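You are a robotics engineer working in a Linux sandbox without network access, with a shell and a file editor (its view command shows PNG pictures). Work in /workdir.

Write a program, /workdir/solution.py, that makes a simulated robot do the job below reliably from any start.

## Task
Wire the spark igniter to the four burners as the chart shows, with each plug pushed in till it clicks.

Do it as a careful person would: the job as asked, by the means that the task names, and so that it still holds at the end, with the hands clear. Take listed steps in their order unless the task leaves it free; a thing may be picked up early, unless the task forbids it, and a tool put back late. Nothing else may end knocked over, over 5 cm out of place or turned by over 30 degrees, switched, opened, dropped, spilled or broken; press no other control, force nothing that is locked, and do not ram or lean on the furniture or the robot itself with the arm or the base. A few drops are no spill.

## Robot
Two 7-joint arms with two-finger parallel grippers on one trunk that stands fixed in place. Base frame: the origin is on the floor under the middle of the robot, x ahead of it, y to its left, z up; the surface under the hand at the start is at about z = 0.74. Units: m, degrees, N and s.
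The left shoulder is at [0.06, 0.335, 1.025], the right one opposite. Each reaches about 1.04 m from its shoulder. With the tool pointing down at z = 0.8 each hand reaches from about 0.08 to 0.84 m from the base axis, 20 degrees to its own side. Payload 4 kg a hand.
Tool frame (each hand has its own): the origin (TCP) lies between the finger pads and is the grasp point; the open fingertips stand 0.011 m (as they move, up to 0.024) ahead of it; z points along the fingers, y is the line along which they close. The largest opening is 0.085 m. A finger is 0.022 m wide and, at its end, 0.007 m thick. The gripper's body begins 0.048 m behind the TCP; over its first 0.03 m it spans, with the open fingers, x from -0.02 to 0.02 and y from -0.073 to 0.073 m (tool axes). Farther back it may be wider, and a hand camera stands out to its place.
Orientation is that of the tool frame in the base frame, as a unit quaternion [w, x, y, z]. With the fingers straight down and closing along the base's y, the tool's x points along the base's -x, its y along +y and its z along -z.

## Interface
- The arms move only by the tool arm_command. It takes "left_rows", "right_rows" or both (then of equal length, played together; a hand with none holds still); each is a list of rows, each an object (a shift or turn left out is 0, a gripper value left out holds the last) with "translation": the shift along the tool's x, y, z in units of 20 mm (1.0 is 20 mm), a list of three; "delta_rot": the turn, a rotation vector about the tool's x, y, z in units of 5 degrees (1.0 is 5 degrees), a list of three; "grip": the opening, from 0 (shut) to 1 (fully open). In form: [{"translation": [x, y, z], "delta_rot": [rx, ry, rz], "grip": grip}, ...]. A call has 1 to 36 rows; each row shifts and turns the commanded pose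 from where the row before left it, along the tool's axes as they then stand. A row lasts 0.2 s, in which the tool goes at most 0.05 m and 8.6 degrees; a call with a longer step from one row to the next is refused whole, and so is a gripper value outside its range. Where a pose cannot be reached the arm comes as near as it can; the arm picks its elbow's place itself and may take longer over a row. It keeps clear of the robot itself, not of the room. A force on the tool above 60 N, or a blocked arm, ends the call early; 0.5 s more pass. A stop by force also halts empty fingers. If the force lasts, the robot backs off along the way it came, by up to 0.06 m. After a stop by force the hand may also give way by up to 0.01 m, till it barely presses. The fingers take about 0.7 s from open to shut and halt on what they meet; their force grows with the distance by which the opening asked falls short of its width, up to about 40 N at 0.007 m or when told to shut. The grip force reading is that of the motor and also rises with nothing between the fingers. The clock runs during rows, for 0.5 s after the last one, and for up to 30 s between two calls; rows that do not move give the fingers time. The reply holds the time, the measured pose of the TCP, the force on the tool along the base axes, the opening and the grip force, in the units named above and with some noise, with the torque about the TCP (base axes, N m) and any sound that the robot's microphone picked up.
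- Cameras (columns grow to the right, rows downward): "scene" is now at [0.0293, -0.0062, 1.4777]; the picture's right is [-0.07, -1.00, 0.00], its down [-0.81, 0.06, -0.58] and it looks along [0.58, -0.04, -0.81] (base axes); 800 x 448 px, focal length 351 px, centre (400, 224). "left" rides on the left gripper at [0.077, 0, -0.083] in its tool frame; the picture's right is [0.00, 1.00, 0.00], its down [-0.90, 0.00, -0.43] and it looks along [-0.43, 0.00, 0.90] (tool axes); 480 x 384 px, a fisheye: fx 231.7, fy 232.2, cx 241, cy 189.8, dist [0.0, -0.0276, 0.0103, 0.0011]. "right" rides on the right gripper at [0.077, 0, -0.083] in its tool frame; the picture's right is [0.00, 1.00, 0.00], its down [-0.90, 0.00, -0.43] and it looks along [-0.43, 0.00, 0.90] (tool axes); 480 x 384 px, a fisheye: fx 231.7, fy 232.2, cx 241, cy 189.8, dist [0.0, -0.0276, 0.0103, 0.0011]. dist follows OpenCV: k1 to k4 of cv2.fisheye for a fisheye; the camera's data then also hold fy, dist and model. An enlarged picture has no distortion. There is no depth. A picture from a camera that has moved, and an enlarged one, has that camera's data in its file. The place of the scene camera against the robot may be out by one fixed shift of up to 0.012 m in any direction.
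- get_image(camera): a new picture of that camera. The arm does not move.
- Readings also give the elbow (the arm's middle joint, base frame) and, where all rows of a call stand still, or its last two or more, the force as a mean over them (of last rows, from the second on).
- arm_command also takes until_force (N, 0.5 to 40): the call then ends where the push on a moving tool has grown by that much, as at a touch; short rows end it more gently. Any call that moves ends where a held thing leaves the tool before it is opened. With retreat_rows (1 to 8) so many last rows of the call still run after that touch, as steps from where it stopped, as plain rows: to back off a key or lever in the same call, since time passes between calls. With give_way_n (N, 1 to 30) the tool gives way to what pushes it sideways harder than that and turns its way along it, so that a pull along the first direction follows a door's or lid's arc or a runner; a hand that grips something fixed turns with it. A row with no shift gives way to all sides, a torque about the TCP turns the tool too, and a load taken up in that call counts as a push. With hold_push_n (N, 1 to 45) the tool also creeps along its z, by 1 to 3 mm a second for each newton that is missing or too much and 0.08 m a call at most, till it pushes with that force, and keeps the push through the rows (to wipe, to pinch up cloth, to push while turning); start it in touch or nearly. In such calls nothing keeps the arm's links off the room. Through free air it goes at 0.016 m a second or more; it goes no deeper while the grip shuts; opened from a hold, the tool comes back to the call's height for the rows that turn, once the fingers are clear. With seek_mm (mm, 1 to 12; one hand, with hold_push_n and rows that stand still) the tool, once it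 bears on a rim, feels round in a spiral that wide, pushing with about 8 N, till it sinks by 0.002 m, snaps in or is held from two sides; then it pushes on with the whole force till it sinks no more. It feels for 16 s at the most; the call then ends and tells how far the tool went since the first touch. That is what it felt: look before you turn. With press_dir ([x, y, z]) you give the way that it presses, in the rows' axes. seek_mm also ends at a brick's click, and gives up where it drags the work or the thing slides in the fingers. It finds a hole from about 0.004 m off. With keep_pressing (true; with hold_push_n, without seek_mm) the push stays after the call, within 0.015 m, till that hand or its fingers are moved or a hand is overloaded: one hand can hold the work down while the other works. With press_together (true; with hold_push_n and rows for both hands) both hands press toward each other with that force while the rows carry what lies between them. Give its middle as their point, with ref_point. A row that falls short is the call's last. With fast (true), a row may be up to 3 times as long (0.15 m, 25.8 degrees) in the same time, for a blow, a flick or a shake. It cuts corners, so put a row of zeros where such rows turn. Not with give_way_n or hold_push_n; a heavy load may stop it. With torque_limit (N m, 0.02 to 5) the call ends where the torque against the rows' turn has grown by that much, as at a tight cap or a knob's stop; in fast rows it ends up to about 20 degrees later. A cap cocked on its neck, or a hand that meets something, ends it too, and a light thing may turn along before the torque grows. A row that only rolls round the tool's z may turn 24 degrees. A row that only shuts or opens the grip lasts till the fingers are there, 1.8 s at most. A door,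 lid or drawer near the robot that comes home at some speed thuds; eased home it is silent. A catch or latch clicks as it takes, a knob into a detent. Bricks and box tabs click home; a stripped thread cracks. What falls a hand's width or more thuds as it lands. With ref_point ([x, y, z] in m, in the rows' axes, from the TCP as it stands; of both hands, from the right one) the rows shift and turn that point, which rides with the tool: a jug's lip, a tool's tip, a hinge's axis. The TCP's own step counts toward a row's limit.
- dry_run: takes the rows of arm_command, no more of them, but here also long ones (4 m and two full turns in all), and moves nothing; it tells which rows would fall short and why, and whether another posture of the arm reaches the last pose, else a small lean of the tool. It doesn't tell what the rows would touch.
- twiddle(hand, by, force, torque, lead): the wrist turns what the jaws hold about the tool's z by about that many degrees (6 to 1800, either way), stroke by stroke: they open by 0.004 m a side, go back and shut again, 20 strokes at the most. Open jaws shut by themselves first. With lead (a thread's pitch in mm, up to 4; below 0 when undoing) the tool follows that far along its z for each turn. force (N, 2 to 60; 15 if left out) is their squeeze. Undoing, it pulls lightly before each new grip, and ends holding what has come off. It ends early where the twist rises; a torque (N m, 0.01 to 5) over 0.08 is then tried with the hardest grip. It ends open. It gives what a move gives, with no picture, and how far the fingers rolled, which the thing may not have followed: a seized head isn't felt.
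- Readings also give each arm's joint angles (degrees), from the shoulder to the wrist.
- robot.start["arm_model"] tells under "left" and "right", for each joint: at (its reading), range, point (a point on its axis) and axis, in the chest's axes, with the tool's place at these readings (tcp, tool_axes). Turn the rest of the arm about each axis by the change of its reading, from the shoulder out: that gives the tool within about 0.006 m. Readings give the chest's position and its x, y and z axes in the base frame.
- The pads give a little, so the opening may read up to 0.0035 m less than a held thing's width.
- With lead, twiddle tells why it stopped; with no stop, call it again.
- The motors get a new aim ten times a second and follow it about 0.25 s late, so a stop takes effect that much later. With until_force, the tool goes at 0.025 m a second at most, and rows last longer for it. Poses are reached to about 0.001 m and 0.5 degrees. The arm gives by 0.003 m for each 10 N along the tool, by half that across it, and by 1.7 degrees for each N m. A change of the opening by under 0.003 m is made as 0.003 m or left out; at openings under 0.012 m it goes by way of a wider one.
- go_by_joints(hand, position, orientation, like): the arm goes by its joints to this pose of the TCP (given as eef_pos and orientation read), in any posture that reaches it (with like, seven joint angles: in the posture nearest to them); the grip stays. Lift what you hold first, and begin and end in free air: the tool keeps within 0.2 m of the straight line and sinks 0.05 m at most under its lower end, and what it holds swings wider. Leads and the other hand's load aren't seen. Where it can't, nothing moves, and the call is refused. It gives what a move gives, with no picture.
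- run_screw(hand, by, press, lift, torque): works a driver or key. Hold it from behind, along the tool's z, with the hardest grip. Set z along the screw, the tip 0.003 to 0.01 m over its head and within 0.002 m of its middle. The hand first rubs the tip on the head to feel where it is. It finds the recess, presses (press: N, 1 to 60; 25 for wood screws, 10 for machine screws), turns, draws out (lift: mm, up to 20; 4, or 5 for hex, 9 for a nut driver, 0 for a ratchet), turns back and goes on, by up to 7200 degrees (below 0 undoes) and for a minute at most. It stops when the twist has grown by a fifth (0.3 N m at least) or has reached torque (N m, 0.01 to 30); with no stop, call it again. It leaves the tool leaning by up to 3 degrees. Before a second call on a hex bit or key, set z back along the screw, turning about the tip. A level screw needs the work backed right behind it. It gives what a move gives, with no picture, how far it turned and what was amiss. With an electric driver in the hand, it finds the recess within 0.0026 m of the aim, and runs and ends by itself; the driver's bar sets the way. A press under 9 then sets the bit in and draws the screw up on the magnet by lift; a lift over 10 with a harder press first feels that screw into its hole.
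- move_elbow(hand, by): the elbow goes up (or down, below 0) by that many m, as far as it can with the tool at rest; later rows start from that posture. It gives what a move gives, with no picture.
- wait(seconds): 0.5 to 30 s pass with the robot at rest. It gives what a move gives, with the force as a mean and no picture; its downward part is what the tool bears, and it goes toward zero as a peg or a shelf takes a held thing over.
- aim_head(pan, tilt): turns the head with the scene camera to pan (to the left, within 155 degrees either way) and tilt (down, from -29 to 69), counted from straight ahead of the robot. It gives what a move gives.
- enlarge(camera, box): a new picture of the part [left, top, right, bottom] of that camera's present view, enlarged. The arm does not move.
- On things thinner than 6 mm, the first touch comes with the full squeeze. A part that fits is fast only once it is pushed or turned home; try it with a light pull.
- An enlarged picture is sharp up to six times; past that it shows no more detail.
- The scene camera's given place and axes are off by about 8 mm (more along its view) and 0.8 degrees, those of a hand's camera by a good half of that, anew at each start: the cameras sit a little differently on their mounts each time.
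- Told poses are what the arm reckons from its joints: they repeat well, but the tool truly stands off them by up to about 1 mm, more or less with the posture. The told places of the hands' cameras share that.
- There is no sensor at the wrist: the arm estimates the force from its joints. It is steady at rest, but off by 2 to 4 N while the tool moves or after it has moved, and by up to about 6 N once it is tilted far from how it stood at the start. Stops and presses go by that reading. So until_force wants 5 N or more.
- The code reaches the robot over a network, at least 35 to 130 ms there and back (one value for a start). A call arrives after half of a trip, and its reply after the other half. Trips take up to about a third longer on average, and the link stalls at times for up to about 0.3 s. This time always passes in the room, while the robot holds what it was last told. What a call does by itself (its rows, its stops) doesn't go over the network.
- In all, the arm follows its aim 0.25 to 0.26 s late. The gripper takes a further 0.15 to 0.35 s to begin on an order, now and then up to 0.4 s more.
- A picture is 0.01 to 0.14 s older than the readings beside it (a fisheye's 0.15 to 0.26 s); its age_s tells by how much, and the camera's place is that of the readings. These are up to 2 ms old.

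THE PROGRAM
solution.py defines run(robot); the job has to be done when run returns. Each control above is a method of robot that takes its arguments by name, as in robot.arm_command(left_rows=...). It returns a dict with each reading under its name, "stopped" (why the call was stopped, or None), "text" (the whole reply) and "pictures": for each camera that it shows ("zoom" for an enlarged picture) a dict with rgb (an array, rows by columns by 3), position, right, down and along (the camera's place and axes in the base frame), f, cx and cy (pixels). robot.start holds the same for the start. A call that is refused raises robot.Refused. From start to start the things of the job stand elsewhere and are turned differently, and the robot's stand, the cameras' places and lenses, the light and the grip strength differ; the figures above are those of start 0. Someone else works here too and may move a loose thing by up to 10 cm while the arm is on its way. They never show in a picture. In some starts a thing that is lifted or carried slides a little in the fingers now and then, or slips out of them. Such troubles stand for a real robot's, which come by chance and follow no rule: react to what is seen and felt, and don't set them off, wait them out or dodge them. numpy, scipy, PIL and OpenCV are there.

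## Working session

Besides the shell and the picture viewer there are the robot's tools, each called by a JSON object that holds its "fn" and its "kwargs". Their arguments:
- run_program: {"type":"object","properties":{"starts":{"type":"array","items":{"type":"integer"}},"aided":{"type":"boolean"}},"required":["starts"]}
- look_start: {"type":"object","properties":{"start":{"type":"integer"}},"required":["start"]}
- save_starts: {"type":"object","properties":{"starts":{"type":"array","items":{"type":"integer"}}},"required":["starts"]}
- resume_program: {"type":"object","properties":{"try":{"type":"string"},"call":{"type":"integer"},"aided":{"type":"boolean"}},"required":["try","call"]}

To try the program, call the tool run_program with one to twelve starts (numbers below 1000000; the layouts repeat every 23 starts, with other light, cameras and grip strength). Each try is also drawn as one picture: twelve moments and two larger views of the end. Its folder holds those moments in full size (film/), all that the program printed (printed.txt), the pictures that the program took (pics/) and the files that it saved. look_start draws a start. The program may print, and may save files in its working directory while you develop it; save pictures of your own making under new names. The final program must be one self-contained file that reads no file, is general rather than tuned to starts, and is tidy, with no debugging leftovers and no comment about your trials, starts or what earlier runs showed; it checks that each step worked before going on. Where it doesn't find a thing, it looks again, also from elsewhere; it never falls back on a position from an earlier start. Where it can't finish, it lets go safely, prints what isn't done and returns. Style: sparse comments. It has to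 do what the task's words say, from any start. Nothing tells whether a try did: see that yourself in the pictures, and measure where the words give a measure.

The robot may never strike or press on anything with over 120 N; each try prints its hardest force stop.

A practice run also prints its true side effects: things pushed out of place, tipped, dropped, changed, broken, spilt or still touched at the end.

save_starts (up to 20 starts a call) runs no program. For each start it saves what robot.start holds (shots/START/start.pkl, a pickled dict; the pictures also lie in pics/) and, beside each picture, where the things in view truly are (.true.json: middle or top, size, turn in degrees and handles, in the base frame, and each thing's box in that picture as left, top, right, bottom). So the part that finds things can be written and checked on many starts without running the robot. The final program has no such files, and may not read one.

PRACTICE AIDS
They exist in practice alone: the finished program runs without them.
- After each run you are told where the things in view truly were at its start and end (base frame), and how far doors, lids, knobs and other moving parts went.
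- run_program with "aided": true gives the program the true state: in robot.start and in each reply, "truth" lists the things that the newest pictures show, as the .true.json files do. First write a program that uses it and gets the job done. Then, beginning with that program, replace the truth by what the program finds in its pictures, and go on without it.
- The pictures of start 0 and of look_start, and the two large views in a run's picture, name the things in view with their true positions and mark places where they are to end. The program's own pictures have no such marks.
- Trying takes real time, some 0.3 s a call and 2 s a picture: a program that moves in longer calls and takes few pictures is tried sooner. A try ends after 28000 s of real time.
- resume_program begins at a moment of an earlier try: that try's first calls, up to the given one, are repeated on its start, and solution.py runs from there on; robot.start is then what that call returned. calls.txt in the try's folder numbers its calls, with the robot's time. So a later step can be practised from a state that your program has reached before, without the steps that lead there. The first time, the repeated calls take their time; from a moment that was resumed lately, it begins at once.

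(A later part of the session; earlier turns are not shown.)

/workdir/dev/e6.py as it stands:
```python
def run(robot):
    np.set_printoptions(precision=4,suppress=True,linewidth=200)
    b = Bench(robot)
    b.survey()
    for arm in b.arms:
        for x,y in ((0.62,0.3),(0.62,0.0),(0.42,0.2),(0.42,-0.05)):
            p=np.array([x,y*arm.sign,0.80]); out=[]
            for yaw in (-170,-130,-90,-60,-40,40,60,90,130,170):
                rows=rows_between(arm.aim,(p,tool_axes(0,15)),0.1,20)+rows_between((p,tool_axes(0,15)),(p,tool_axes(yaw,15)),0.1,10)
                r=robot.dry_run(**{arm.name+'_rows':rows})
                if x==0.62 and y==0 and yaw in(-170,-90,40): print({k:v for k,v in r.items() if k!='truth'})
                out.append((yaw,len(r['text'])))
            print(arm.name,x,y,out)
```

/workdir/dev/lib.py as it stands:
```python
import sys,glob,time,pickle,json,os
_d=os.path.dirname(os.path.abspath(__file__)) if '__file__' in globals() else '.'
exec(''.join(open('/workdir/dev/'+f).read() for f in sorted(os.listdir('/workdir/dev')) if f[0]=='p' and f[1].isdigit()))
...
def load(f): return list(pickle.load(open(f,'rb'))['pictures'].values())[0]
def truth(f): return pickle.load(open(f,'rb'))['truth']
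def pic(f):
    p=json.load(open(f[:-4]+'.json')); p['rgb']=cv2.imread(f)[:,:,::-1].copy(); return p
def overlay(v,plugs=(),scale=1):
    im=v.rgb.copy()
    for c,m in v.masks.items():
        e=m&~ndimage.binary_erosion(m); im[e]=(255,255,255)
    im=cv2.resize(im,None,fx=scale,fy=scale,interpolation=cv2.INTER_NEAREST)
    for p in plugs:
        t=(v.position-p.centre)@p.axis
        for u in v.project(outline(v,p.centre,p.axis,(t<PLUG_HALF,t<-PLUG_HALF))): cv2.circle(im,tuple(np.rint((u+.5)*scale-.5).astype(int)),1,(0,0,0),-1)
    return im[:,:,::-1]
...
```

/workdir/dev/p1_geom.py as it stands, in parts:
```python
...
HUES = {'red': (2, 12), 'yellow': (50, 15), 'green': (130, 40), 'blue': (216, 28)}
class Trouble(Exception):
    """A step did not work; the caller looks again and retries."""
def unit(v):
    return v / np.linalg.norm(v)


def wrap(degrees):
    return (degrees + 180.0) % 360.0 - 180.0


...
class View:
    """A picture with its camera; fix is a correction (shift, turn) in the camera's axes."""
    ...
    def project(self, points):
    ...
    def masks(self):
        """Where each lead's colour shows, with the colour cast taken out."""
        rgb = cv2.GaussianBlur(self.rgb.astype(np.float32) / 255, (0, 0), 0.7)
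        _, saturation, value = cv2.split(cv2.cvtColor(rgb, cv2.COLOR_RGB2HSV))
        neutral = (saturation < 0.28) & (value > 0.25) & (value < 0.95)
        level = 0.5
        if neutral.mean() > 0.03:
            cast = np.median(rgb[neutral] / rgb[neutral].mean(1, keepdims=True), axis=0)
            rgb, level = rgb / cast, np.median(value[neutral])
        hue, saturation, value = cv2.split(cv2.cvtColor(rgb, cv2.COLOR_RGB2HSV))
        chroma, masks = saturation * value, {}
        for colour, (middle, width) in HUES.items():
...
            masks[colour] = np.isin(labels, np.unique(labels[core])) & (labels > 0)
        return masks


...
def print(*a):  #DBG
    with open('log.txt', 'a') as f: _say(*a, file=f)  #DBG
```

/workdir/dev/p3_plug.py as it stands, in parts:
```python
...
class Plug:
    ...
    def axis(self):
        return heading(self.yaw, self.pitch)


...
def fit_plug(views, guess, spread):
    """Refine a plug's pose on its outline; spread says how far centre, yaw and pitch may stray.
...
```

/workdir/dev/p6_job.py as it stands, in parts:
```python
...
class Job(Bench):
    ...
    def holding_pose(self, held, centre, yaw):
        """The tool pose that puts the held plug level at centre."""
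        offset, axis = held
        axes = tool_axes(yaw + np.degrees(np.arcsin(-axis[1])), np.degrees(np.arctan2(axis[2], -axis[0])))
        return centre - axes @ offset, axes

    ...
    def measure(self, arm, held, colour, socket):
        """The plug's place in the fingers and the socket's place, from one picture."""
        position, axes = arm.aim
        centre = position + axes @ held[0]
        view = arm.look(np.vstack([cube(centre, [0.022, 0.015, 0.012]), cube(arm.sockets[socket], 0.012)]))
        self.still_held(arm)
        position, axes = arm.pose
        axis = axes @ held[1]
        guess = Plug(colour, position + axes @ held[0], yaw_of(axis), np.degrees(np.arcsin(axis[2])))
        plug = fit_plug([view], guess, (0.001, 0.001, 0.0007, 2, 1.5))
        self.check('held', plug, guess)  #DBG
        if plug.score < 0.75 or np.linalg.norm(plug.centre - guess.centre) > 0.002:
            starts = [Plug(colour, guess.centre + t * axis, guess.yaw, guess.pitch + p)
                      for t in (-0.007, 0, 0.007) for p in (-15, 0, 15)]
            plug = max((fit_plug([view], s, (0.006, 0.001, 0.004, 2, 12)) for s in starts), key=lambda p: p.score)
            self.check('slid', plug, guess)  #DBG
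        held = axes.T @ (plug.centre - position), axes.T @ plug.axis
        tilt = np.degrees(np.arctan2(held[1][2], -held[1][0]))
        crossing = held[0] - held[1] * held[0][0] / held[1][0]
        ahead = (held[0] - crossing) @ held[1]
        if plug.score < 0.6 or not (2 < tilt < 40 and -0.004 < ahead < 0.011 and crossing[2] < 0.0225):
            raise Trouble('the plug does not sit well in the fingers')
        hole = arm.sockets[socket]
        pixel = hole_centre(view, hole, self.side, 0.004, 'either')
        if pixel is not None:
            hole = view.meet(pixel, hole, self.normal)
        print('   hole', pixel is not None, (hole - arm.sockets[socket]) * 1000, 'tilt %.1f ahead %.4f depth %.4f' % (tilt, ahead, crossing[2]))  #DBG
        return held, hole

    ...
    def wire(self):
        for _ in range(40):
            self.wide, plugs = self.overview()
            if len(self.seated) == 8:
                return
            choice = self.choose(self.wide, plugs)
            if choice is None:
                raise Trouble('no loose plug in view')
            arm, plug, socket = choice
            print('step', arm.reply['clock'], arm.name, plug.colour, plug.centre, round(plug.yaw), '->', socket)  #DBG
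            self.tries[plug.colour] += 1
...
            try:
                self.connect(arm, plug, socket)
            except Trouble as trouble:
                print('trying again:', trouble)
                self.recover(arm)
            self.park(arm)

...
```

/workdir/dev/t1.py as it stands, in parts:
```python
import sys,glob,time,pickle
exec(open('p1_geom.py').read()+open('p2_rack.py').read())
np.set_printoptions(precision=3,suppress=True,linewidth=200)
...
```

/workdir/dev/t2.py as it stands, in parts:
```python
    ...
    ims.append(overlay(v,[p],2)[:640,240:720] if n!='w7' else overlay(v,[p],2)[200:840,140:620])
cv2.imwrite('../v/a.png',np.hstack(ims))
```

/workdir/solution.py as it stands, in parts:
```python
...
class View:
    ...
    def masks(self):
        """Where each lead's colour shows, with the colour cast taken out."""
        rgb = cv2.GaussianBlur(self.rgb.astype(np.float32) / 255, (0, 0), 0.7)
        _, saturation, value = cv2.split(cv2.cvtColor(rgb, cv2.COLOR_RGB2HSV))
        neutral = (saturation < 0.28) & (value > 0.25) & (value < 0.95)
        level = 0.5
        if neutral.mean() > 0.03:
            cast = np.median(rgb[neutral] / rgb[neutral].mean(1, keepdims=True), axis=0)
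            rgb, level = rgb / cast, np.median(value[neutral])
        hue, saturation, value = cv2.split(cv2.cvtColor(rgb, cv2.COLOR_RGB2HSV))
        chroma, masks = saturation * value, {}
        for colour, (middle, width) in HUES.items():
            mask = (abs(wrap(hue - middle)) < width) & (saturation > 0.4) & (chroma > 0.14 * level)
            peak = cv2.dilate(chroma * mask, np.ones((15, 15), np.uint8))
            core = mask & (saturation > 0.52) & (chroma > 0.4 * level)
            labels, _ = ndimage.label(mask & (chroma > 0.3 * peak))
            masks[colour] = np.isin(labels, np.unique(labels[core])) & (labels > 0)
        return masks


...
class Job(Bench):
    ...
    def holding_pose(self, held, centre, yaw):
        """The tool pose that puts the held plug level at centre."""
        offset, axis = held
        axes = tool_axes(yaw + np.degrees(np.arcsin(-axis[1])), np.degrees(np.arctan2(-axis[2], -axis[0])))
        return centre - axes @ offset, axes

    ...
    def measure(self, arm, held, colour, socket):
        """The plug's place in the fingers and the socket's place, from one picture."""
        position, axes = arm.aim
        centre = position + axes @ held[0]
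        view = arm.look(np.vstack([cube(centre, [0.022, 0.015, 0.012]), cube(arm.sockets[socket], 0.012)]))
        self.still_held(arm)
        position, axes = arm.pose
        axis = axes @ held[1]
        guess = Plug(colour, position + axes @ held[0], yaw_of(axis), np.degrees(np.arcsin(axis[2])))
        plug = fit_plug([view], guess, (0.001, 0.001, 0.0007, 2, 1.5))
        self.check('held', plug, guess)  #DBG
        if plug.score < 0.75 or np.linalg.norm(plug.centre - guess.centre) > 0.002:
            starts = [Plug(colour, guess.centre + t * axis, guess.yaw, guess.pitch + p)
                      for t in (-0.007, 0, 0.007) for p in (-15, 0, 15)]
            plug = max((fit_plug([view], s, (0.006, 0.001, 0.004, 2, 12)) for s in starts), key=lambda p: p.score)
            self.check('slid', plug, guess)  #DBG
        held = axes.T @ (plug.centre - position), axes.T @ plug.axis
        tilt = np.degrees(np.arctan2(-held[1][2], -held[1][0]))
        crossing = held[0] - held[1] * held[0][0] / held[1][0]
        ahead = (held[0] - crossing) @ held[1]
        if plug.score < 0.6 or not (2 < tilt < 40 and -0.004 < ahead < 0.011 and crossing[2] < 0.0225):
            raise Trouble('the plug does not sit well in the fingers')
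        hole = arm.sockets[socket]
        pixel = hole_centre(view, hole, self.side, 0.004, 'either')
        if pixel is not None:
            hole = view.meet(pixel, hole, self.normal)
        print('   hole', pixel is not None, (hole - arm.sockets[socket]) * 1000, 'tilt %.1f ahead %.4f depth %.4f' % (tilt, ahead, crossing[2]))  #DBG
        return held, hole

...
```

```bash
cd /workdir/runs; cat 010*/log.txt | cut -c1-220 | head -120
```

```text
   adjust 22 [-0.1144  5.5337 -0.1139] [-0.3908  0.3113 -0.0742] rms 0.0963135430602289 0.2370842032651071
   adjust 26 [-0.0582  5.5028 -0.0707] [-0.3867  0.2841 -0.0595] rms 0.09853339803487458 0.2566417644590516
   counts [6 5 4 3 3 5 0 0]
   adjust 25 [-2.4874  2.2401  1.5841] [ 0.1626 -0.0937  0.3827] rms 0.11273662836414189 0.2214282693185867
   counts [3 4 5 6 0 0 4 3]
sockets -0.12535013283223861 0.7400020055424895 
 [[ 0.6498  0.0191  0.7842  0.6483  0.0185  0.7861]
 [ 0.6499 -0.027   0.7841  0.6482 -0.0274  0.7862]
 [ 0.65   -0.073   0.784   0.6481 -0.0733  0.7861]
 [ 0.6499 -0.1191  0.7841  0.6482 -0.1192  0.7859]
 [ 0.6495  0.2548  0.7843  0.6495  0.2548  0.7843]
 [ 0.6497  0.135   0.7843  0.6497  0.135   0.7843]
 [ 0.6484 -0.2351  0.7856  0.6484 -0.2351  0.7856]
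 [ 0.6484 -0.3551  0.7855  0.6484 -0.3551  0.7855]] {'red': (0, 5), 'yellow': (1, 6), 'blue': (2, 4), 'green': (3, 7)}
step 62.0 right green [ 0.6173 -0.396   0.748 ] 12 -> 7
   top [ 0.6159 -0.3961  0.7381] yaw 14.1 pitch -6.2 score 0.96 ERR [ 0.9  0.9 -9.9] yaw 0 tilt 90 pic 49
   near [ 0.6151 -0.3962  0.7479] yaw 14.5 pitch -1.3 score 0.80 ERR [ 0.1  0.8 -0.1] yaw 1 tilt 90 pic 53
   gripped 0.0159 0.027497994457510444 [ 2.1 -1.4  0.8]
   held [ 0.5937 -0.355   0.7844] yaw -0.3 pitch -31.8 score 0.68 from guess [ 0.2 -0.  -0.5] 0.4 ERR [-0.3  0.  -0.6] yaw 1 tilt 59 pic 60
   slid [ 0.5955 -0.3549  0.7792] yaw -0.5 pitch -26.3 score 0.74 from guess [ 2.   0.1 -5.8] 5.9 ERR [ 1.5  0.1 -5.8] yaw 0 tilt 59 pic 60
trying again: the plug does not sit well in the fingers
   stop right 87.4 [ 0.5723 -0.3549  0.7748] [ 1.3 -0.3  1.8] stopped in row 2 (right hand): the force on the tool changed by as much as was asked; the 
step 34.5 left blue [0.6068 0.3116 0.748 ] -30 -> 4
   top [0.6073 0.3112 0.7408] yaw -30.8 pitch -5.3 score 1.00 ERR [ 1.3  0.2 -7.2] yaw 0 tilt 90 pic 69
   near [0.6068 0.3116 0.7481] yaw -31.2 pitch -1.9 score 0.84 ERR [0.8 0.6 0.1] yaw -0 tilt 90 pic 73
   gripped 0.0159 0.026497994457510443 [-0.2  0.3 -0.7]
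   held [0.5933 0.2553 0.7832] yaw -0.8 pitch -33.0 score 0.89 from guess [ 0.1  0.8 -0.4] 0.5 ERR [ 0.3  0.3 -0.8] yaw 0 tilt 59 pic 80
trying again: the plug does not sit well in the fingers
   stop left 117.1 [0.5752 0.2548 0.7746] [-0.2  0.4  1.5] stopped in row 1 (left hand): the force on the tool changed by as much as was asked; the c
step 123.6 left red [0.5699 0.0964 0.748 ] -24 -> 5
   top [0.5697 0.0967 0.7433] yaw -24.6 pitch -4.6 score 0.98 ERR [ 0.7 -0.3 -4.7] yaw 0 tilt 90 pic 89
   near [0.5693 0.0969 0.7472] yaw -24.8 pitch -1.2 score 0.99 ERR [ 0.3 -0.1 -0.8] yaw 0 tilt 90 pic 93
   gripped 0.0159 0.028597994457510434 [-0.4  1.1  0.1]
   held [0.594  0.135  0.7849] yaw -0.8 pitch -31.9 score 0.87 from guess [0.1 0.6 0. ] 0.4 ERR [ 0.  -0.  -1.1] yaw 0 tilt 59 pic 100
trying again: the plug does not sit well in the fingers
   stop left 149.4 [0.5749 0.1347 0.7759] [ 0.6 -0.7  0.4] stopped in row 2 (left hand): the force on the tool changed by as much as was asked; the c
step 93.1 right yellow [ 0.5465 -0.2103  0.748 ] 18 -> 6
   top [ 0.5453 -0.2107  0.7494] yaw 19.9 pitch -4.3 score 0.96 ERR [-0.7  0.3  1.4] yaw -0 tilt 90 pic 109
   near [ 0.5452 -0.2106  0.7491] yaw 20.0 pitch -2.1 score 0.98 ERR [-0.8  0.4  1.1] yaw -0 tilt 90 pic 113
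   gripped 0.0159 0.026197994457510476 [0.7 0.2 3.3]
   held [ 0.5934 -0.2359  0.7833] yaw -1.0 pitch -32.0 score 0.91 from guess [-0.5 -0.4 -0.1] 1.7 ERR [-0.6  0.1  1.3] yaw -1 tilt 59 pic 120
trying again: the plug does not sit well in the fingers
   stop right 180.7 [ 0.5731 -0.2356  0.7741] [ 0.5 -1.4  1.8] stopped in row 1 (right hand): the force on the tool changed by as much as was asked; the 
step 155.6 left blue [0.5738 0.2566 0.748 ] -24 -> 4
   top [0.5742 0.2564 0.7417] yaw -24.3 pitch -5.5 score 1.00 ERR [ 1.2  0.4 -6.3] yaw 1 tilt 90 pic 129
   near [0.5736 0.2567 0.7477] yaw -24.6 pitch -1.3 score 0.96 ERR [ 0.6  0.7 -0.3] yaw 0 tilt 90 pic 134
   gripped 0.0159 0.02679799445751052 [-0.7  1.6  0.4]
   held [0.5931 0.2557 0.7831] yaw -0.0 pitch -32.1 score 0.91 from guess [ 0.2  0.8 -0.5] 0.2 ERR [ 0.1  0.7 -0.9] yaw -1 tilt 59 pic 141
trying again: the plug does not sit well in the fingers
   stop left 211.7 [0.5744 0.2548 0.7749] [-0.5  0.1  0.3] stopped in row 2 (left hand): the force on the tool changed by as much as was asked; the c
step 186.5 right green [ 0.5721 -0.3562  0.748 ] 10 -> 7
   top [ 0.5701 -0.3564  0.7385] yaw 11.9 pitch -6.3 score 1.00 ERR [ 1.1  0.6 -9.5] yaw -0 tilt 90 pic 150
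   near [ 0.5694 -0.3562  0.7481] yaw 12.1 pitch -1.8 score 0.80 ERR [0.4 0.8 0.1] yaw 0 tilt 90 pic 154
   gripped 0.0159 0.026197994457510476 [ 0.5 -1.9  1.8]
   held [ 0.5919 -0.3544  0.784 ] yaw -0.1 pitch -32.6 score 0.66 from guess [-0.8 -0.  -0.5] 0.7 ERR [-0.1  0.6 -1. ] yaw -1 tilt 59 pic 161
   slid [ 0.5892 -0.3543  0.7735] yaw -1.2 pitch -58.2 score 0.79 from guess [ -3.5   0.1 -11. ] -24.9 ERR [ -2.8   0.7 -11.5] yaw -2 tilt 59 pic 161
trying again: the plug does not sit well in the fingers
   stop right 241.7 [ 0.5731 -0.3547  0.7741] [ 0.1 -1.2  2.7] stopped in row 2 (right hand): the force on the tool changed by as much as was asked; the 
step 217.6 left red [0.5704 0.1356 0.748 ] -12 -> 5
   top [0.5722 0.1356 0.7425] yaw -11.2 pitch -5.8 score 1.00 ERR [ 1.2  0.6 -5.5] yaw -0 tilt 90 pic 170
   near [0.5717 0.1355 0.7465] yaw -11.3 pitch -1.0 score 1.00 ERR [ 0.7  0.5 -1.5] yaw -0 tilt 90 pic 174
   gripped 0.0159 0.026097994457510487 [-1.   2.   0.9]
   held [0.5945 0.1367 0.783 ] yaw -0.6 pitch -30.9 score 0.94 from guess [0.5 0.7 0.2] 1.1 ERR [ 0.5  0.7 -2. ] yaw -2 tilt 59 pic 181
trying again: the plug does not sit well in the fingers
   stop left 271.4 [0.5739 0.1363 0.7742] [-0.5 -0.4  0. ] stopped in row 2 (left hand): the force on the tool changed by as much as was asked; the c
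step 248.3 right yellow [ 0.4989 -0.079   0.748 ] 21 -> 1
   top [ 0.4979 -0.0791  0.7482] yaw 20.8 pitch -4.4 score 0.98 ERR [-1.1 -0.1  0.2] yaw -0 tilt 90 pic 190
   near [ 0.4978 -0.0792  0.7494] yaw 21.0 pitch -1.3 score 0.98 ERR [-1.2 -0.2  1.4] yaw -0 tilt 90 pic 194
   gripped 0.0159 0.0269979944575105 [ 1.4 -1.7  2.5]
   held [ 0.5914 -0.0276  0.7842] yaw -0.4 pitch -31.2 score 0.91 from guess [-0.4 -0.1 -0.2] 0.7 ERR [-0.6 -0.6  1.2] yaw -3 tilt 60 pic 201
trying again: the plug does not sit well in the fingers
   stop right 305.2 [ 0.5735 -0.0269  0.7757] [ 0.4 -0.7  2.5] stopped in row 2 (right hand): the force on the tool changed by as much as was asked; the 
step 312.1 right yellow [ 0.5782 -0.0272  0.748 ] 0 -> 1
   top [ 0.5747 -0.0271  0.7512] yaw 1.6 pitch -10.2 score 0.98 ERR [-0.3 -0.1  0.2] yaw 1 tilt 79 pic 210
   near [ 0.5746 -0.0272  0.7512] yaw 1.5 pitch -11.4 score 0.99 ERR [-0.4 -0.2  0.2] yaw 0 tilt 79 pic 214
   gripped 0.0159 0.030497994457510447 [ 1.9 -1.2  2.1]
   short right [ 0.6001 -0.0273  0.8056] [ 0.5997 -0.0277  0.8054] 0.004612955061824771 1, 10.7, 41.1, 110.8, 147.6]
right_elbow: [0.4521, -0.188, 1.0809]
chest position: [0.0001, -0.0001, 1.0248]
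chest axes: [[1.0, 0.0, 0.0], [0.0, 1.0, 0.0], [0.0, 0.0, 1.0]]
head pan, tilt: [0.0, 52.1]
   held [ 0.593  -0.0278  0.785 ] yaw -1.3 pitch -49.3 score 0.94 from guess [-0.6 -0.3 -0.7] 0.9 ERR [-0.   0.2  0. ] yaw 3 tilt 40 pic 223
trying again: the plug does not sit well in the fingers
   stop right 337.1 [ 0.5737 -0.0285  0.7799] [ 1.  -1.1  1.5] stopped in row 2 (right hand): the force on the tool changed by as much as was asked; the 
step 277.7 left blue [0.5734 0.2558 0.748 ] -22 -> 4
   top [0.5736 0.2557 0.7413] yaw -22.0 pitch -5.0 score 1.00 ERR [ 0.6 -0.3 -6.7] yaw -0 tilt 90 pic 232
   near [0.573  0.2559 0.7478] yaw -22.2 pitch -1.6 score 0.94 ERR [-0.  -0.1 -0.2] yaw -0 tilt 90 pic 236
   gripped 0.0159 0.026397994457510454 [-0.3  1.7  1.1]
   held [0.5942 0.2542 0.7822] yaw -0.2 pitch -32.6 score 0.91 from guess [ 0.2  0.2 -0.3] 0.4 ERR [ 0.2  0.2 -0.8] yaw 2 tilt 59 pic 243
trying again: the plug does not sit well in the fingers
   stop left 368.1 [0.5738 0.2541 0.7744] [ 0.1 -0.9  0.9] stopped in row 1 (left hand): the force on the tool changed by as much as was asked; the c
step 374.1 left red [0.5726 0.1374 0.748 ] -10 -> 5
   top [0.572  0.1376 0.7428] yaw -9.9 pitch -5.4 score 0.98 ERR [ 1.  -0.4 -5.2] yaw 0 tilt 90 pic 252
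   near [0.5716 0.1376 0.747 ] yaw -9.9 pitch -0.9 score 0.99 ERR [ 0.6 -0.4 -1. ] yaw 0 tilt 90 pic 256
   gripped 0.0159 0.027797994457510522 [-1.9  1.5  0. ]
   held [0.5963 0.1355 0.7849] yaw -0.2 pitch -30.9 score 0.91 from guess [0.5 0.  0.1] 0.3 ERR [ 0.3 -0.5 -1.1] yaw -1 tilt 60 pic 263
trying again: the plug does not sit well in the fingers
   stop left 398.9 [0.5742 0.1357 0.7744] [ 0.9 -1.   0.4] stopped in row 2 (left hand): the force on the tool changed by as much as was asked; the c
step 344.2 right green [ 0.5717 -0.3575  0.748 ] 12 -> 7
   top [ 0.5706 -0.3572  0.739 ] yaw 11.8 pitch -5.4 score 0.98 ERR [ 0.6  0.8 -9. ] yaw -0 tilt 90 pic 273
   near [ 0.5698 -0.3572  0.7484] yaw 12.0 pitch -1.9 score 0.81 ERR [-0.2  0.8  0.4] yaw 0 tilt 90 pic 277
   gripped 0.0159 0.026597994457510432 [ 0.2 -1.   2.6]
   held [ 0.5935 -0.3551  0.7843] yaw -0.1 pitch -33.7 score 0.66 from guess [-0.  -0.  -0.6] 0.2 ERR [-0.5 -0.1 -0.7] yaw -1 tilt 58 pic 284
   slid [ 0.5909 -0.3549  0.7737] yaw 0.0 pitch -59.1 score 0.81 from guess [ -2.6   0.2 -11.2] -25.2 ERR [ -3.1   0.1 -11.3] yaw -1 tilt 58 pic 284
trying again: the plug does not sit well in the fingers
   stop right 430.8 [ 0.5738 -0.3549  0.7741] [ 0.9 -1.3  4.1] stopped in row 2 (right hand): the force on the tool changed by as much as was asked; the 
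step 407.6 left blue [0.574  0.2576 0.748 ] -18 -> 4
   top [0.5735 0.2566 0.7409] yaw -21.1 pitch -5.3 score 1.00 ERR [ 1.5 -0.4 -7.1] yaw -0 tilt 90 pic 293
   near [0.5729 0.2568 0.7473] yaw -21.3 pitch -0.5 score 0.97 ERR [ 0.9 -0.2 -0.7] yaw -0 tilt 90 pic 297
   gripped 0.0159 0.026597994457510432 [-1.1  1.6  0.2]
   held [0.5952 0.2551 0.7833] yaw 0.2 pitch -30.2 score 0.94 from guess [-0.1  0.2 -0.4] 0.3 ERR [ 0.2  0.1 -1.7] yaw 0 tilt 60 pic 304
trying again: the plug does not sit well in the fingers
   stop left 460.1 [0.5742 0.2548 0.7737] [-0.7  0.1 -0.4] stopped in row 2 (left hand): the force on the tool changed by as much as was asked; the c
step 436.6 right green [ 0.5725 -0.3578  0.748 ] 6 -> 7
   top [ 0.5695 -0.3572  0.7392] yaw 9.9 pitch -6.0 score 1.00 ERR [ 0.5  0.8 -8.8] yaw -0 tilt 90 pic 313
   near [ 0.5688 -0.3574  0.7483] yaw 9.9 pitch -2.6 score 0.83 ERR [-0.2  0.6  0.3] yaw -0 tilt 90 pic 317
   gripped 0.0159 0.027297994457510466 [ 1.8 -2.6  2.1]
   held [ 0.5928 -0.3554  0.7843] yaw -0.5 pitch -34.2 score 0.64 from guess [ 0.  -0.2 -0.3] 1.0 ERR [-0.2 -0.4 -0.7] yaw 0 tilt 58 pic 324
   slid [ 0.5901 -0.3552  0.7728] yaw -1.8 pitch -60.4 score 0.79 from guess [ -2.7  -0.  -11.9] -25.3 ERR [ -2.9  -0.2 -12.2] yaw -1 tilt 58 pic 324
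trying again: the plug does not sit well in the fingers
```

```bash
cd /workdir/dev; python3 - <<'EOF'
s=open('p6_job.py').read()
s=s.replace("np.degrees(np.arctan2(-axis[2], -axis[0]))","np.degrees(np.arctan2(axis[2], -axis[0]))").replace("np.degrees(np.arctan2(-held[1][2], -held[1][0]))","np.degrees(np.arctan2(held[1][2], -held[1][0]))")
s=s.replace("            self.tries[plug.colour] += 1\n","            self.tries[plug.colour] += 1\n            if max(self.tries.values()) > 4: raise Trouble('DBG too many tries')  #DBG\n")
open('p6_job.py','w').write(s)
s=open('p1_geom.py').read()
a=s.index("            mask = (abs(wrap(hue - middle))"); b=s.index("            masks[colour] = np.isin")
s=s[:a]+'''            tinted = (abs(wrap(hue - middle)) < width) & (saturation > 0.18) & (chroma > 0.14 * level)
            peak = cv2.dilate(chroma * tinted, np.ones((7, 7), np.uint8))
            near = cv2.dilate((tinted & (saturation > 0.45)).astype(np.uint8), np.ones((5, 5), np.uint8)) > 0
            mask = tinted & near & (chroma > np.where(saturation > 0.6, 0.25, 0.42) * peak)
            core = mask & (saturation > 0.5) & (chroma > 0.35 * level)
            labels, _ = ndimage.label(mask)
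'''+s[b:]
open('p1_geom.py','w').write(s)
EOF
sed -i 's/^np.set_printoptions(precision=4,suppress=True,linewidth=200)/import builtins; print=builtins.print/' lib.py
cat >> lib.py <<'EOF'
def zload(run,n):
    cam,p,T,arms,sf=pickle.load(open(f'{run}/z{int(n):03d}.pkl','rb'))
    return View(p,sf if cam=='scene' else arms[cam][0]),T,cam,arms
EOF
cat > t3.py <<'EOF'
from lib import *
import collections
R=collections.defaultdict(list); ims={}
for run in sys.argv[1:]:
  for l in open(run+'/log.txt'):
    w=l.split()
    if w and w[0]=='step': col=w[3]
    if w and w[0] in('top','near','held') and 'ERR' in l:
        if len(R[w[0],col])>=4: continue
        v,T,cam,_=zload(run,w[-1]); c=np.array([float(x) for x in l[l.index('[')+1:l.index(']')].split()])
        t=min([t for t in T if t['name']==col+' plug'],key=lambda t:np.linalg.norm(c-t['centre']))
        g=Plug(col,t['centre'],t['yaw']+90,t['tilt']-90)
        p=fit_plug([v],g,(0.01,0.01,0.01,10,10)); ray=unit(g.centre-v.position)
        R[w[0],col].append([(p.centre-g.centre)@ray*1000,p.pitch-g.pitch,p.score,np.linalg.norm(g.centre-v.position)*1000])
        u=v.project(g.centre); h=int(0.03*v.focal[0]/np.linalg.norm(g.centre-v.position)); k=max(1,round(150/h))
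        im=cv2.copyMakeBorder(overlay(v,[p],k),300,300,300,300,0); x,y=(u*k+300).astype(int)
        ims[w[0],col]=cv2.resize(im[y-h*k:y+h*k,x-h*k:x+h*k],(330,330))
for k in sorted(R): print(k,np.mean(R[k],0).round(2),np.std(R[k],0).round(2)[:2])
cv2.imwrite('../v/a.png',np.vstack([np.hstack([ims[a,c] for c in HUES]) for a in ('top','near','held')]))
EOF
python3 t3.py ../runs/010_start1
```

```text
('held', 'blue') [  4.79   3.38   0.95 129.19] [1.09 0.96]
('held', 'green') [  9.16   9.41   0.77 129.44] [0.76 0.47]
('held', 'red') [ -0.13  -1.72   0.91 129.17] [2.01 1.66]
('held', 'yellow') [ -0.61  -0.56   0.86 129.72] [4.01 3.67]
('near', 'blue') [  1.6   -0.15   1.   166.61] [0.27 0.19]
('near', 'green') [  0.34   0.24   1.   166.4 ] [0.19 0.3 ]
('near', 'red') [  0.82  -0.34   1.   166.54] [0.33 0.18]
('near', 'yellow') [ -0.73  -0.55   1.   165.06] [0.5  0.33]
('top', 'blue') [  5.44  -8.41   0.99 217.9 ] [0.68 1.07]
('top', 'green') [  3.67  -7.64   0.98 216.41] [0.26 1.19]
('top', 'red') [  3.48  -6.92   0.99 218.72] [0.29 0.27]
('top', 'yellow') [ -0.45  -7.4    0.99 214.49] [0.66 0.45]
```

View /workdir/v/a.png

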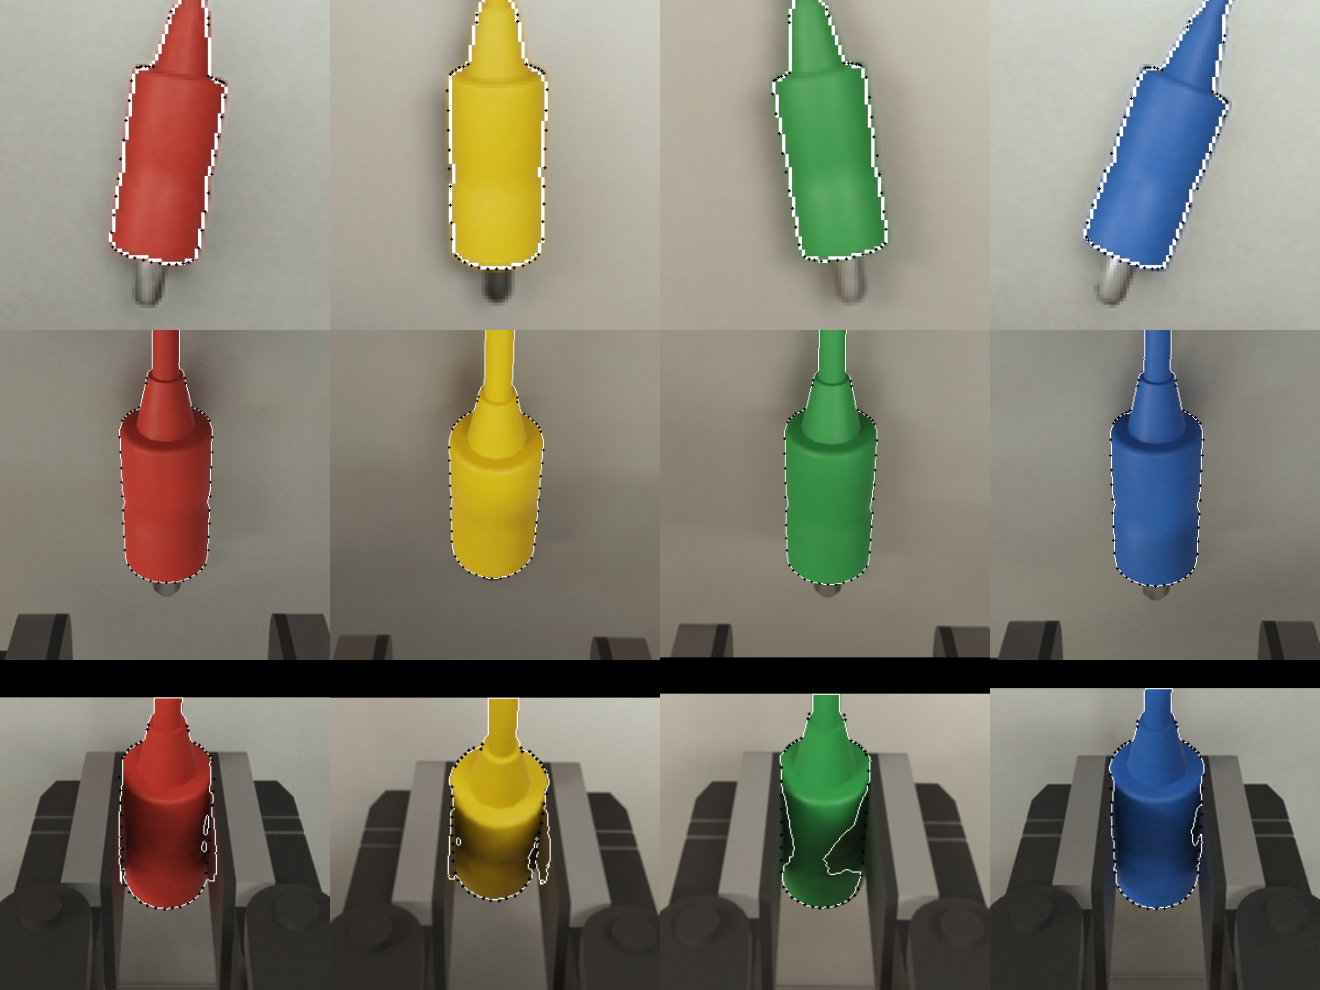

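```bash
cd /workdir/dev; ls -la; wc -l p*.py; cat build.sh; cat p1_geom.py p3_plug.py
```

```text
total 132
drwxr-xr-x 2 agent agent  4096 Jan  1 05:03 .
drwxr-xr-x 8 agent agent  4096 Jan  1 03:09 ..
-rw-r--r-- 1 agent agent  1571 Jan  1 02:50 ba.py
-rw-r--r-- 1 agent agent  1774 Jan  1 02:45 base.py
-rwxr-xr-x 1 agent agent   297 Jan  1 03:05 build.sh
-rw-r--r-- 1 agent agent  1337 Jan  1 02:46 cam.py
-rw-r--r-- 1 agent agent  1330 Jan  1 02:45 e1.py
-rw-r--r-- 1 agent agent  1629 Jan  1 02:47 e2.py
-rw-r--r-- 1 agent agent  1386 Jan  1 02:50 e3.py
-rw-r--r-- 1 agent agent  1456 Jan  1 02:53 e4.py
-rw-r--r-- 1 agent agent   607 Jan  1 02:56 e5.py
-rw-r--r-- 1 agent agent   711 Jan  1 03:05 e6.py
-rw-r--r-- 1 agent agent  1127 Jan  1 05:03 lib.py
-rw-r--r-- 1 agent agent   615 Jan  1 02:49 mont.py
-rw-r--r-- 1 agent agent  5131 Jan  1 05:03 p1_geom.py
-rw-r--r-- 1 agent agent  7353 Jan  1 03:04 p2_rack.py
-rw-r--r-- 1 agent agent  5277 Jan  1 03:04 p3_plug.py
-rw-r--r-- 1 agent agent  6902 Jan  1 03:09 p4_arm.py
-rw-r--r-- 1 agent agent  6302 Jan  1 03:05 p5_bench.py
-rw-r--r-- 1 agent agent 22891 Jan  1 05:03 p6_job.py
-rw-r--r-- 1 agent agent  1079 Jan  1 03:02 t1.py
-rw-r--r-- 1 agent agent  1949 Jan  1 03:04 t2.py
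-rw-r--r-- 1 agent agent  1219 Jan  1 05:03 t3.py
  128 p1_geom.py
  148 p2_rack.py
  100 p3_plug.py
  147 p4_arm.py
  129 p5_bench.py
  432 p6_job.py
 1084 total
#!/bin/bash
# build.sh [experiment.py]  -> dev build;  build.sh final -> debugging lines stripped
cd /workdir/dev
if [ "$1" = final ]; then cat p[0-9]_*.py | grep -v '#DBG' > ../solution.py
else cat p[0-9]_*.py $1 > ../solution.py; fi
python3 -m py_compile ../solution.py && rm -rf ../__pycache__
"""Wire the spark igniter to the four burners as the chart shows."""
import itertools
from functools import cached_property

import cv2
import numpy as np
from scipy import ndimage
from scipy.optimize import least_squares, linear_sum_assignment
from scipy.spatial.transform import Rotation

UP = np.array([0.0, 0.0, 1.0])
TABLE = 0.74
SOCKET_HEIGHT = 0.045
SOCKET_PITCH = 0.046
HOLE_RADIUS = 0.003
BOX_HEIGHT = 0.075
BOX_DEPTH = 0.13
PLUG_RADIUS = 0.008
PLUG_HALF = 0.015
PLUG_TIP = 0.025
CORD_RADIUS = 0.0022
HUES = {'red': (2, 12), 'yellow': (50, 15), 'green': (130, 40), 'blue': (216, 28)}


class Trouble(Exception):
    """A step did not work; the caller looks again and retries."""


def unit(v):
    return v / np.linalg.norm(v)


def wrap(degrees):
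    return (degrees + 180.0) % 360.0 - 180.0


def heading(yaw, pitch=0.0):
    a, b = np.radians(yaw), np.radians(pitch)
    return np.array([np.cos(a) * np.cos(b), np.sin(a) * np.cos(b), np.sin(b)])


def yaw_of(v):
    return float(np.degrees(np.arctan2(v[1], v[0])))


def tool_axes(yaw=0.0, tilt=0.0):
    """Fingers down and leaning ahead by tilt, with the camera behind them."""
    return Rotation.from_euler('ZY', [yaw, -tilt], degrees=True).as_matrix() @ np.diag([-1.0, 1.0, -1.0])


class View:
    """A picture with its camera; fix is a correction (shift, turn) in the camera's axes."""

    def __init__(self, picture, fix=None):
        self.picture = picture
        self.rgb = picture['rgb']
        self.focal = np.array([picture['f'], picture.get('fy', picture['f'])], float)
        self.centre = np.array([picture['cx'], picture['cy']], float)
        self.dist = picture['dist'] if picture.get('model') == 'fisheye' else None
        self.told = np.array([picture['right'], picture['down'], picture['along']], float)
        self.correct(np.zeros(6) if fix is None else fix)

    def correct(self, fix):
        self.position = np.array(self.picture['position'], float) + fix[:3] @ self.told
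        self.axes = Rotation.from_rotvec(fix[3:]).as_matrix() @ self.told
        return self

    def project(self, points):
        c = (np.asarray(points) - self.position) @ self.axes.T
        if self.dist is None:
            scale = 1.0 / np.maximum(c[..., 2], 1e-4)
        else:
            r = np.hypot(c[..., 0], c[..., 1]) + 1e-12
            t = np.arctan2(r, c[..., 2])
            scale = t * (1 + sum(k * t ** (2 * i + 2) for i, k in enumerate(self.dist))) / r
        return self.centre + self.focal * c[..., :2] * scale[..., None]

    def meet(self, pixels, point, normal):
        """Where the rays of an undistorted picture meet a plane."""
        xy = (np.asarray(pixels, float) - self.centre) / self.focal
        rays = xy @ self.axes[:2] + self.axes[2]
        return self.position + rays * (((point - self.position) @ normal) / (rays @ normal))[..., None]

    def sample(self, image, points, outside=0.0):
        uv = self.project(points).astype(np.float32)
        grid = uv.reshape(-1, uv.shape[-2], 2) if uv.ndim > 2 else uv[None]
        out = cv2.remap(image, grid[..., 0], grid[..., 1], cv2.INTER_LINEAR, borderValue=(outside,) * 3)
        return out.reshape(uv.shape[:-1] + image.shape[2:])

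    def grey(self):
        return cv2.cvtColor(self.rgb, cv2.COLOR_RGB2GRAY).astype(np.float32)

    @cached_property
    def masks(self):
        """Where each lead's colour shows, with the colour cast taken out."""
        rgb = cv2.GaussianBlur(self.rgb.astype(np.float32) / 255, (0, 0), 0.7)
        _, saturation, value = cv2.split(cv2.cvtColor(rgb, cv2.COLOR_RGB2HSV))
        neutral = (saturation < 0.28) & (value > 0.25) & (value < 0.95)
        level = 0.5
        if neutral.mean() > 0.03:
            cast = np.median(rgb[neutral] / rgb[neutral].mean(1, keepdims=True), axis=0)
            rgb, level = rgb / cast, np.median(value[neutral])
        hue, saturation, value = cv2.split(cv2.cvtColor(rgb, cv2.COLOR_RGB2HSV))
        chroma, masks = saturation * value, {}
        for colour, (middle, width) in HUES.items():
            tinted = (abs(wrap(hue - middle)) < width) & (saturation > 0.18) & (chroma > 0.14 * level)
            peak = cv2.dilate(chroma * tinted, np.ones((7, 7), np.uint8))
            near = cv2.dilate((tinted & (saturation > 0.45)).astype(np.uint8), np.ones((5, 5), np.uint8)) > 0
            mask = tinted & near & (chroma > np.where(saturation > 0.6, 0.25, 0.42) * peak)
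            core = mask & (saturation > 0.5) & (chroma > 0.35 * level)
            labels, _ = ndimage.label(mask)
            masks[colour] = np.isin(labels, np.unique(labels[core])) & (labels > 0)
        return masks


def lattice(origin, u, v, us, vs):
    """Points of a plane, rows along v and columns along u."""
    return origin + us[None, :, None] * u + vs[:, None, None] * v


def circle(radius, side, count=12):
    a = np.arange(count) * 2 * np.pi / count
    return radius * (np.cos(a)[:, None] * side + np.sin(a)[:, None] * UP)


np.set_printoptions(precision=4, suppress=True, linewidth=200); _say = print; _log = []  #DBG
def print(*a):  #DBG
    with open('log.txt', 'a') as f: _say(*a, file=f)  #DBG
# ---------------------------------------------------------------- plugs

class Plug:
    def __init__(self, colour, centre, yaw, pitch=0.0, score=0.0):
        self.colour, self.centre, self.yaw, self.pitch, self.score = colour, np.array(centre), yaw, pitch, score

    @property
    def axis(self):
        return heading(self.yaw, self.pitch)


def outline(view, centre, axis, behind):
    """Points on the edge of a plug as a camera sees it: both sides, both ends and the cord's sleeve."""
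    offset = view.position - centre
    toward = offset - (offset @ axis) * axis
    near, across = unit(toward), unit(np.cross(axis, toward))
    limb = np.arccos(min(PLUG_RADIUS / np.linalg.norm(toward), 0.9))

    def ring(t, radius, angles):
        return centre + t * axis + radius * (np.outer(np.cos(angles), near) + np.outer(np.sin(angles), across))
    sides = [ring(t, PLUG_RADIUS, [-limb, limb]) for t in np.linspace(-0.013, 0.013, 9)]
    front = np.linspace(-1.2, 1.2, 13) if behind[0] else np.pi + np.r_[-1.3:-0.6:6j, 0.6:1.3:7j]
    rear = np.r_[-1.3:-0.65:6j, 0.65:1.3:6j] + (np.pi if behind[1] else 0)
    ends = [ring(t, PLUG_RADIUS - 0.0002, a) for t, a in ((PLUG_HALF - 0.0003, front), (0.0003 - PLUG_HALF, rear))]
    sleeve = [ring(t, np.interp(t, [-0.025, -0.015], [0.003, 0.0045]), [-limb, limb]) for t in (-0.0245, -0.0235)]
    return np.vstack(sides + ends + sleeve)


def edge_distance(mask):
    inside = cv2.distanceTransform(mask.astype(np.uint8), cv2.DIST_L2, 5)
    outside = cv2.distanceTransform((~mask).astype(np.uint8), cv2.DIST_L2, 5)
    return cv2.GaussianBlur(np.minimum(np.where(mask, 0.5 - inside, outside - 0.5), 200), (0, 0), 1.0)


def fit_plug(views, guess, spread):
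    """Refine a plug's pose on its outline; spread says how far centre, yaw and pitch may stray.

    The score is the share of the outline that lies on an edge of the plug's colour.
    """
    start = np.r_[guess.centre * 1000, guess.yaw, guess.pitch]
    spread = np.array(spread) * [1000, 1000, 1000, 1, 1]
    fields = [edge_distance(view.masks[guess.colour]) for view in views]
    ranges = [(view.position - guess.centre) @ guess.axis for view in views]

    def misses(x):
        centre, axis, out = x[:3] / 1000, heading(x[3], x[4]), []
        for view, field, t in zip(views, fields, ranges):
            pixels = view.project(outline(view, centre, axis, (t < PLUG_HALF, t < -PLUG_HALF)))
            size = 1000 * ((guess.centre - view.position) @ view.axes[2]) / view.focal[0]
            out.append(size * ndimage.map_coordinates(field, pixels.T[::-1], order=1, mode='nearest'))
        return np.concatenate(out)

    def residuals(x, soft):
        m = misses(x)
        return np.r_[np.sign(m) * soft * np.sqrt(np.log1p((m / soft) ** 2)) / 0.3, (x - start) / spread]
    x = start
    for soft in (3.0, 1.0, 0.3):
        x = x + least_squares(lambda d: residuals(x + d - 1, soft), np.ones(5), diff_step=0.02, max_nfev=25).x - 1
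    return Plug(guess.colour, x[:3] / 1000, wrap(x[3]), x[4], float(np.mean(abs(misses(x)) < 0.7)))


def plug_candidates(view, colour, points):
    """Plugs of one colour on a level 1 mm lattice (rows along x, columns along y), best first."""
    mask = view.masks[colour].astype(np.float32)
    flat = (view.sample(mask, points) > 0.5).astype(np.uint8)
    depth = cv2.distanceTransform(np.pad(flat, 1), cv2.DIST_L2, 5)[1:-1, 1:-1]
    labels, count = ndimage.label(depth > 4.6)
    body = [(t, s) for t in (-0.012, -0.006, 0, 0.006, 0.012) for s in (-0.006, 0, 0.006)]
    cord = [(t, 0) for t in (-0.02, -0.024, -0.028, -0.033, -0.038)]
    beside = [(t, s) for t in (-0.01, 0, 0.01) for s in (-0.0115, 0.0115)] + [(-0.027, -0.008), (-0.027, 0.008)]
    ahead = [(0.026, 0), (0.031, 0), (0.036, 0), (0.026, -0.005), (0.026, 0.005)]
    probes = np.array(body + cord + beside + ahead)
    weights = np.concatenate([np.full(len(g), w / len(g)) for g, w in
                              ((body, 0.7), (cord, 0.3), (beside, -0.5), (ahead, -0.3))])
    yaws = np.arange(-180, 180, 6.0)
    shapes = np.array([np.outer(probes[:, 0], heading(a)) + np.outer(probes[:, 1], heading(a + 90)) for a in yaws])
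    shifts = np.array([(x, y, 0) for x in range(-8, 9, 2) for y in range(-8, 9, 2)]) / 1000
    mask, found = cv2.GaussianBlur(mask, (0, 0), 1.0), []
    for i in range(1, count + 1):
        if (labels == i).sum() > 1500:
            continue
        centres = points[labels == i].mean(0) + shifts
        score = view.sample(mask, centres[:, None, None] + shapes[None]) @ weights
        best = score > score.max() - 0.02
        j, k = np.unravel_index(score.argmax(), score.shape)
        best[:, abs(wrap(yaws - yaws[k])) > 30] = False
        js, ks = np.nonzero(best)
        found.append(Plug(colour, centres[js].mean(0), yaws[k] + wrap(yaws[ks] - yaws[k]).mean(), 0.0, score.max()))
    kept = []
    for plug in sorted(found, key=lambda p: -p.score):
        if plug.score > 0.5 and all(np.linalg.norm(plug.centre - other.centre) > 0.015 for other in kept):
            kept.append(plug)
    return kept


def level_lattice(centre, half_x, half_y):
    return lattice(np.asarray(centre, float), heading(90), heading(0),
                   np.arange(-half_y, half_y, 0.001), np.arange(-half_x, half_x, 0.001))
```

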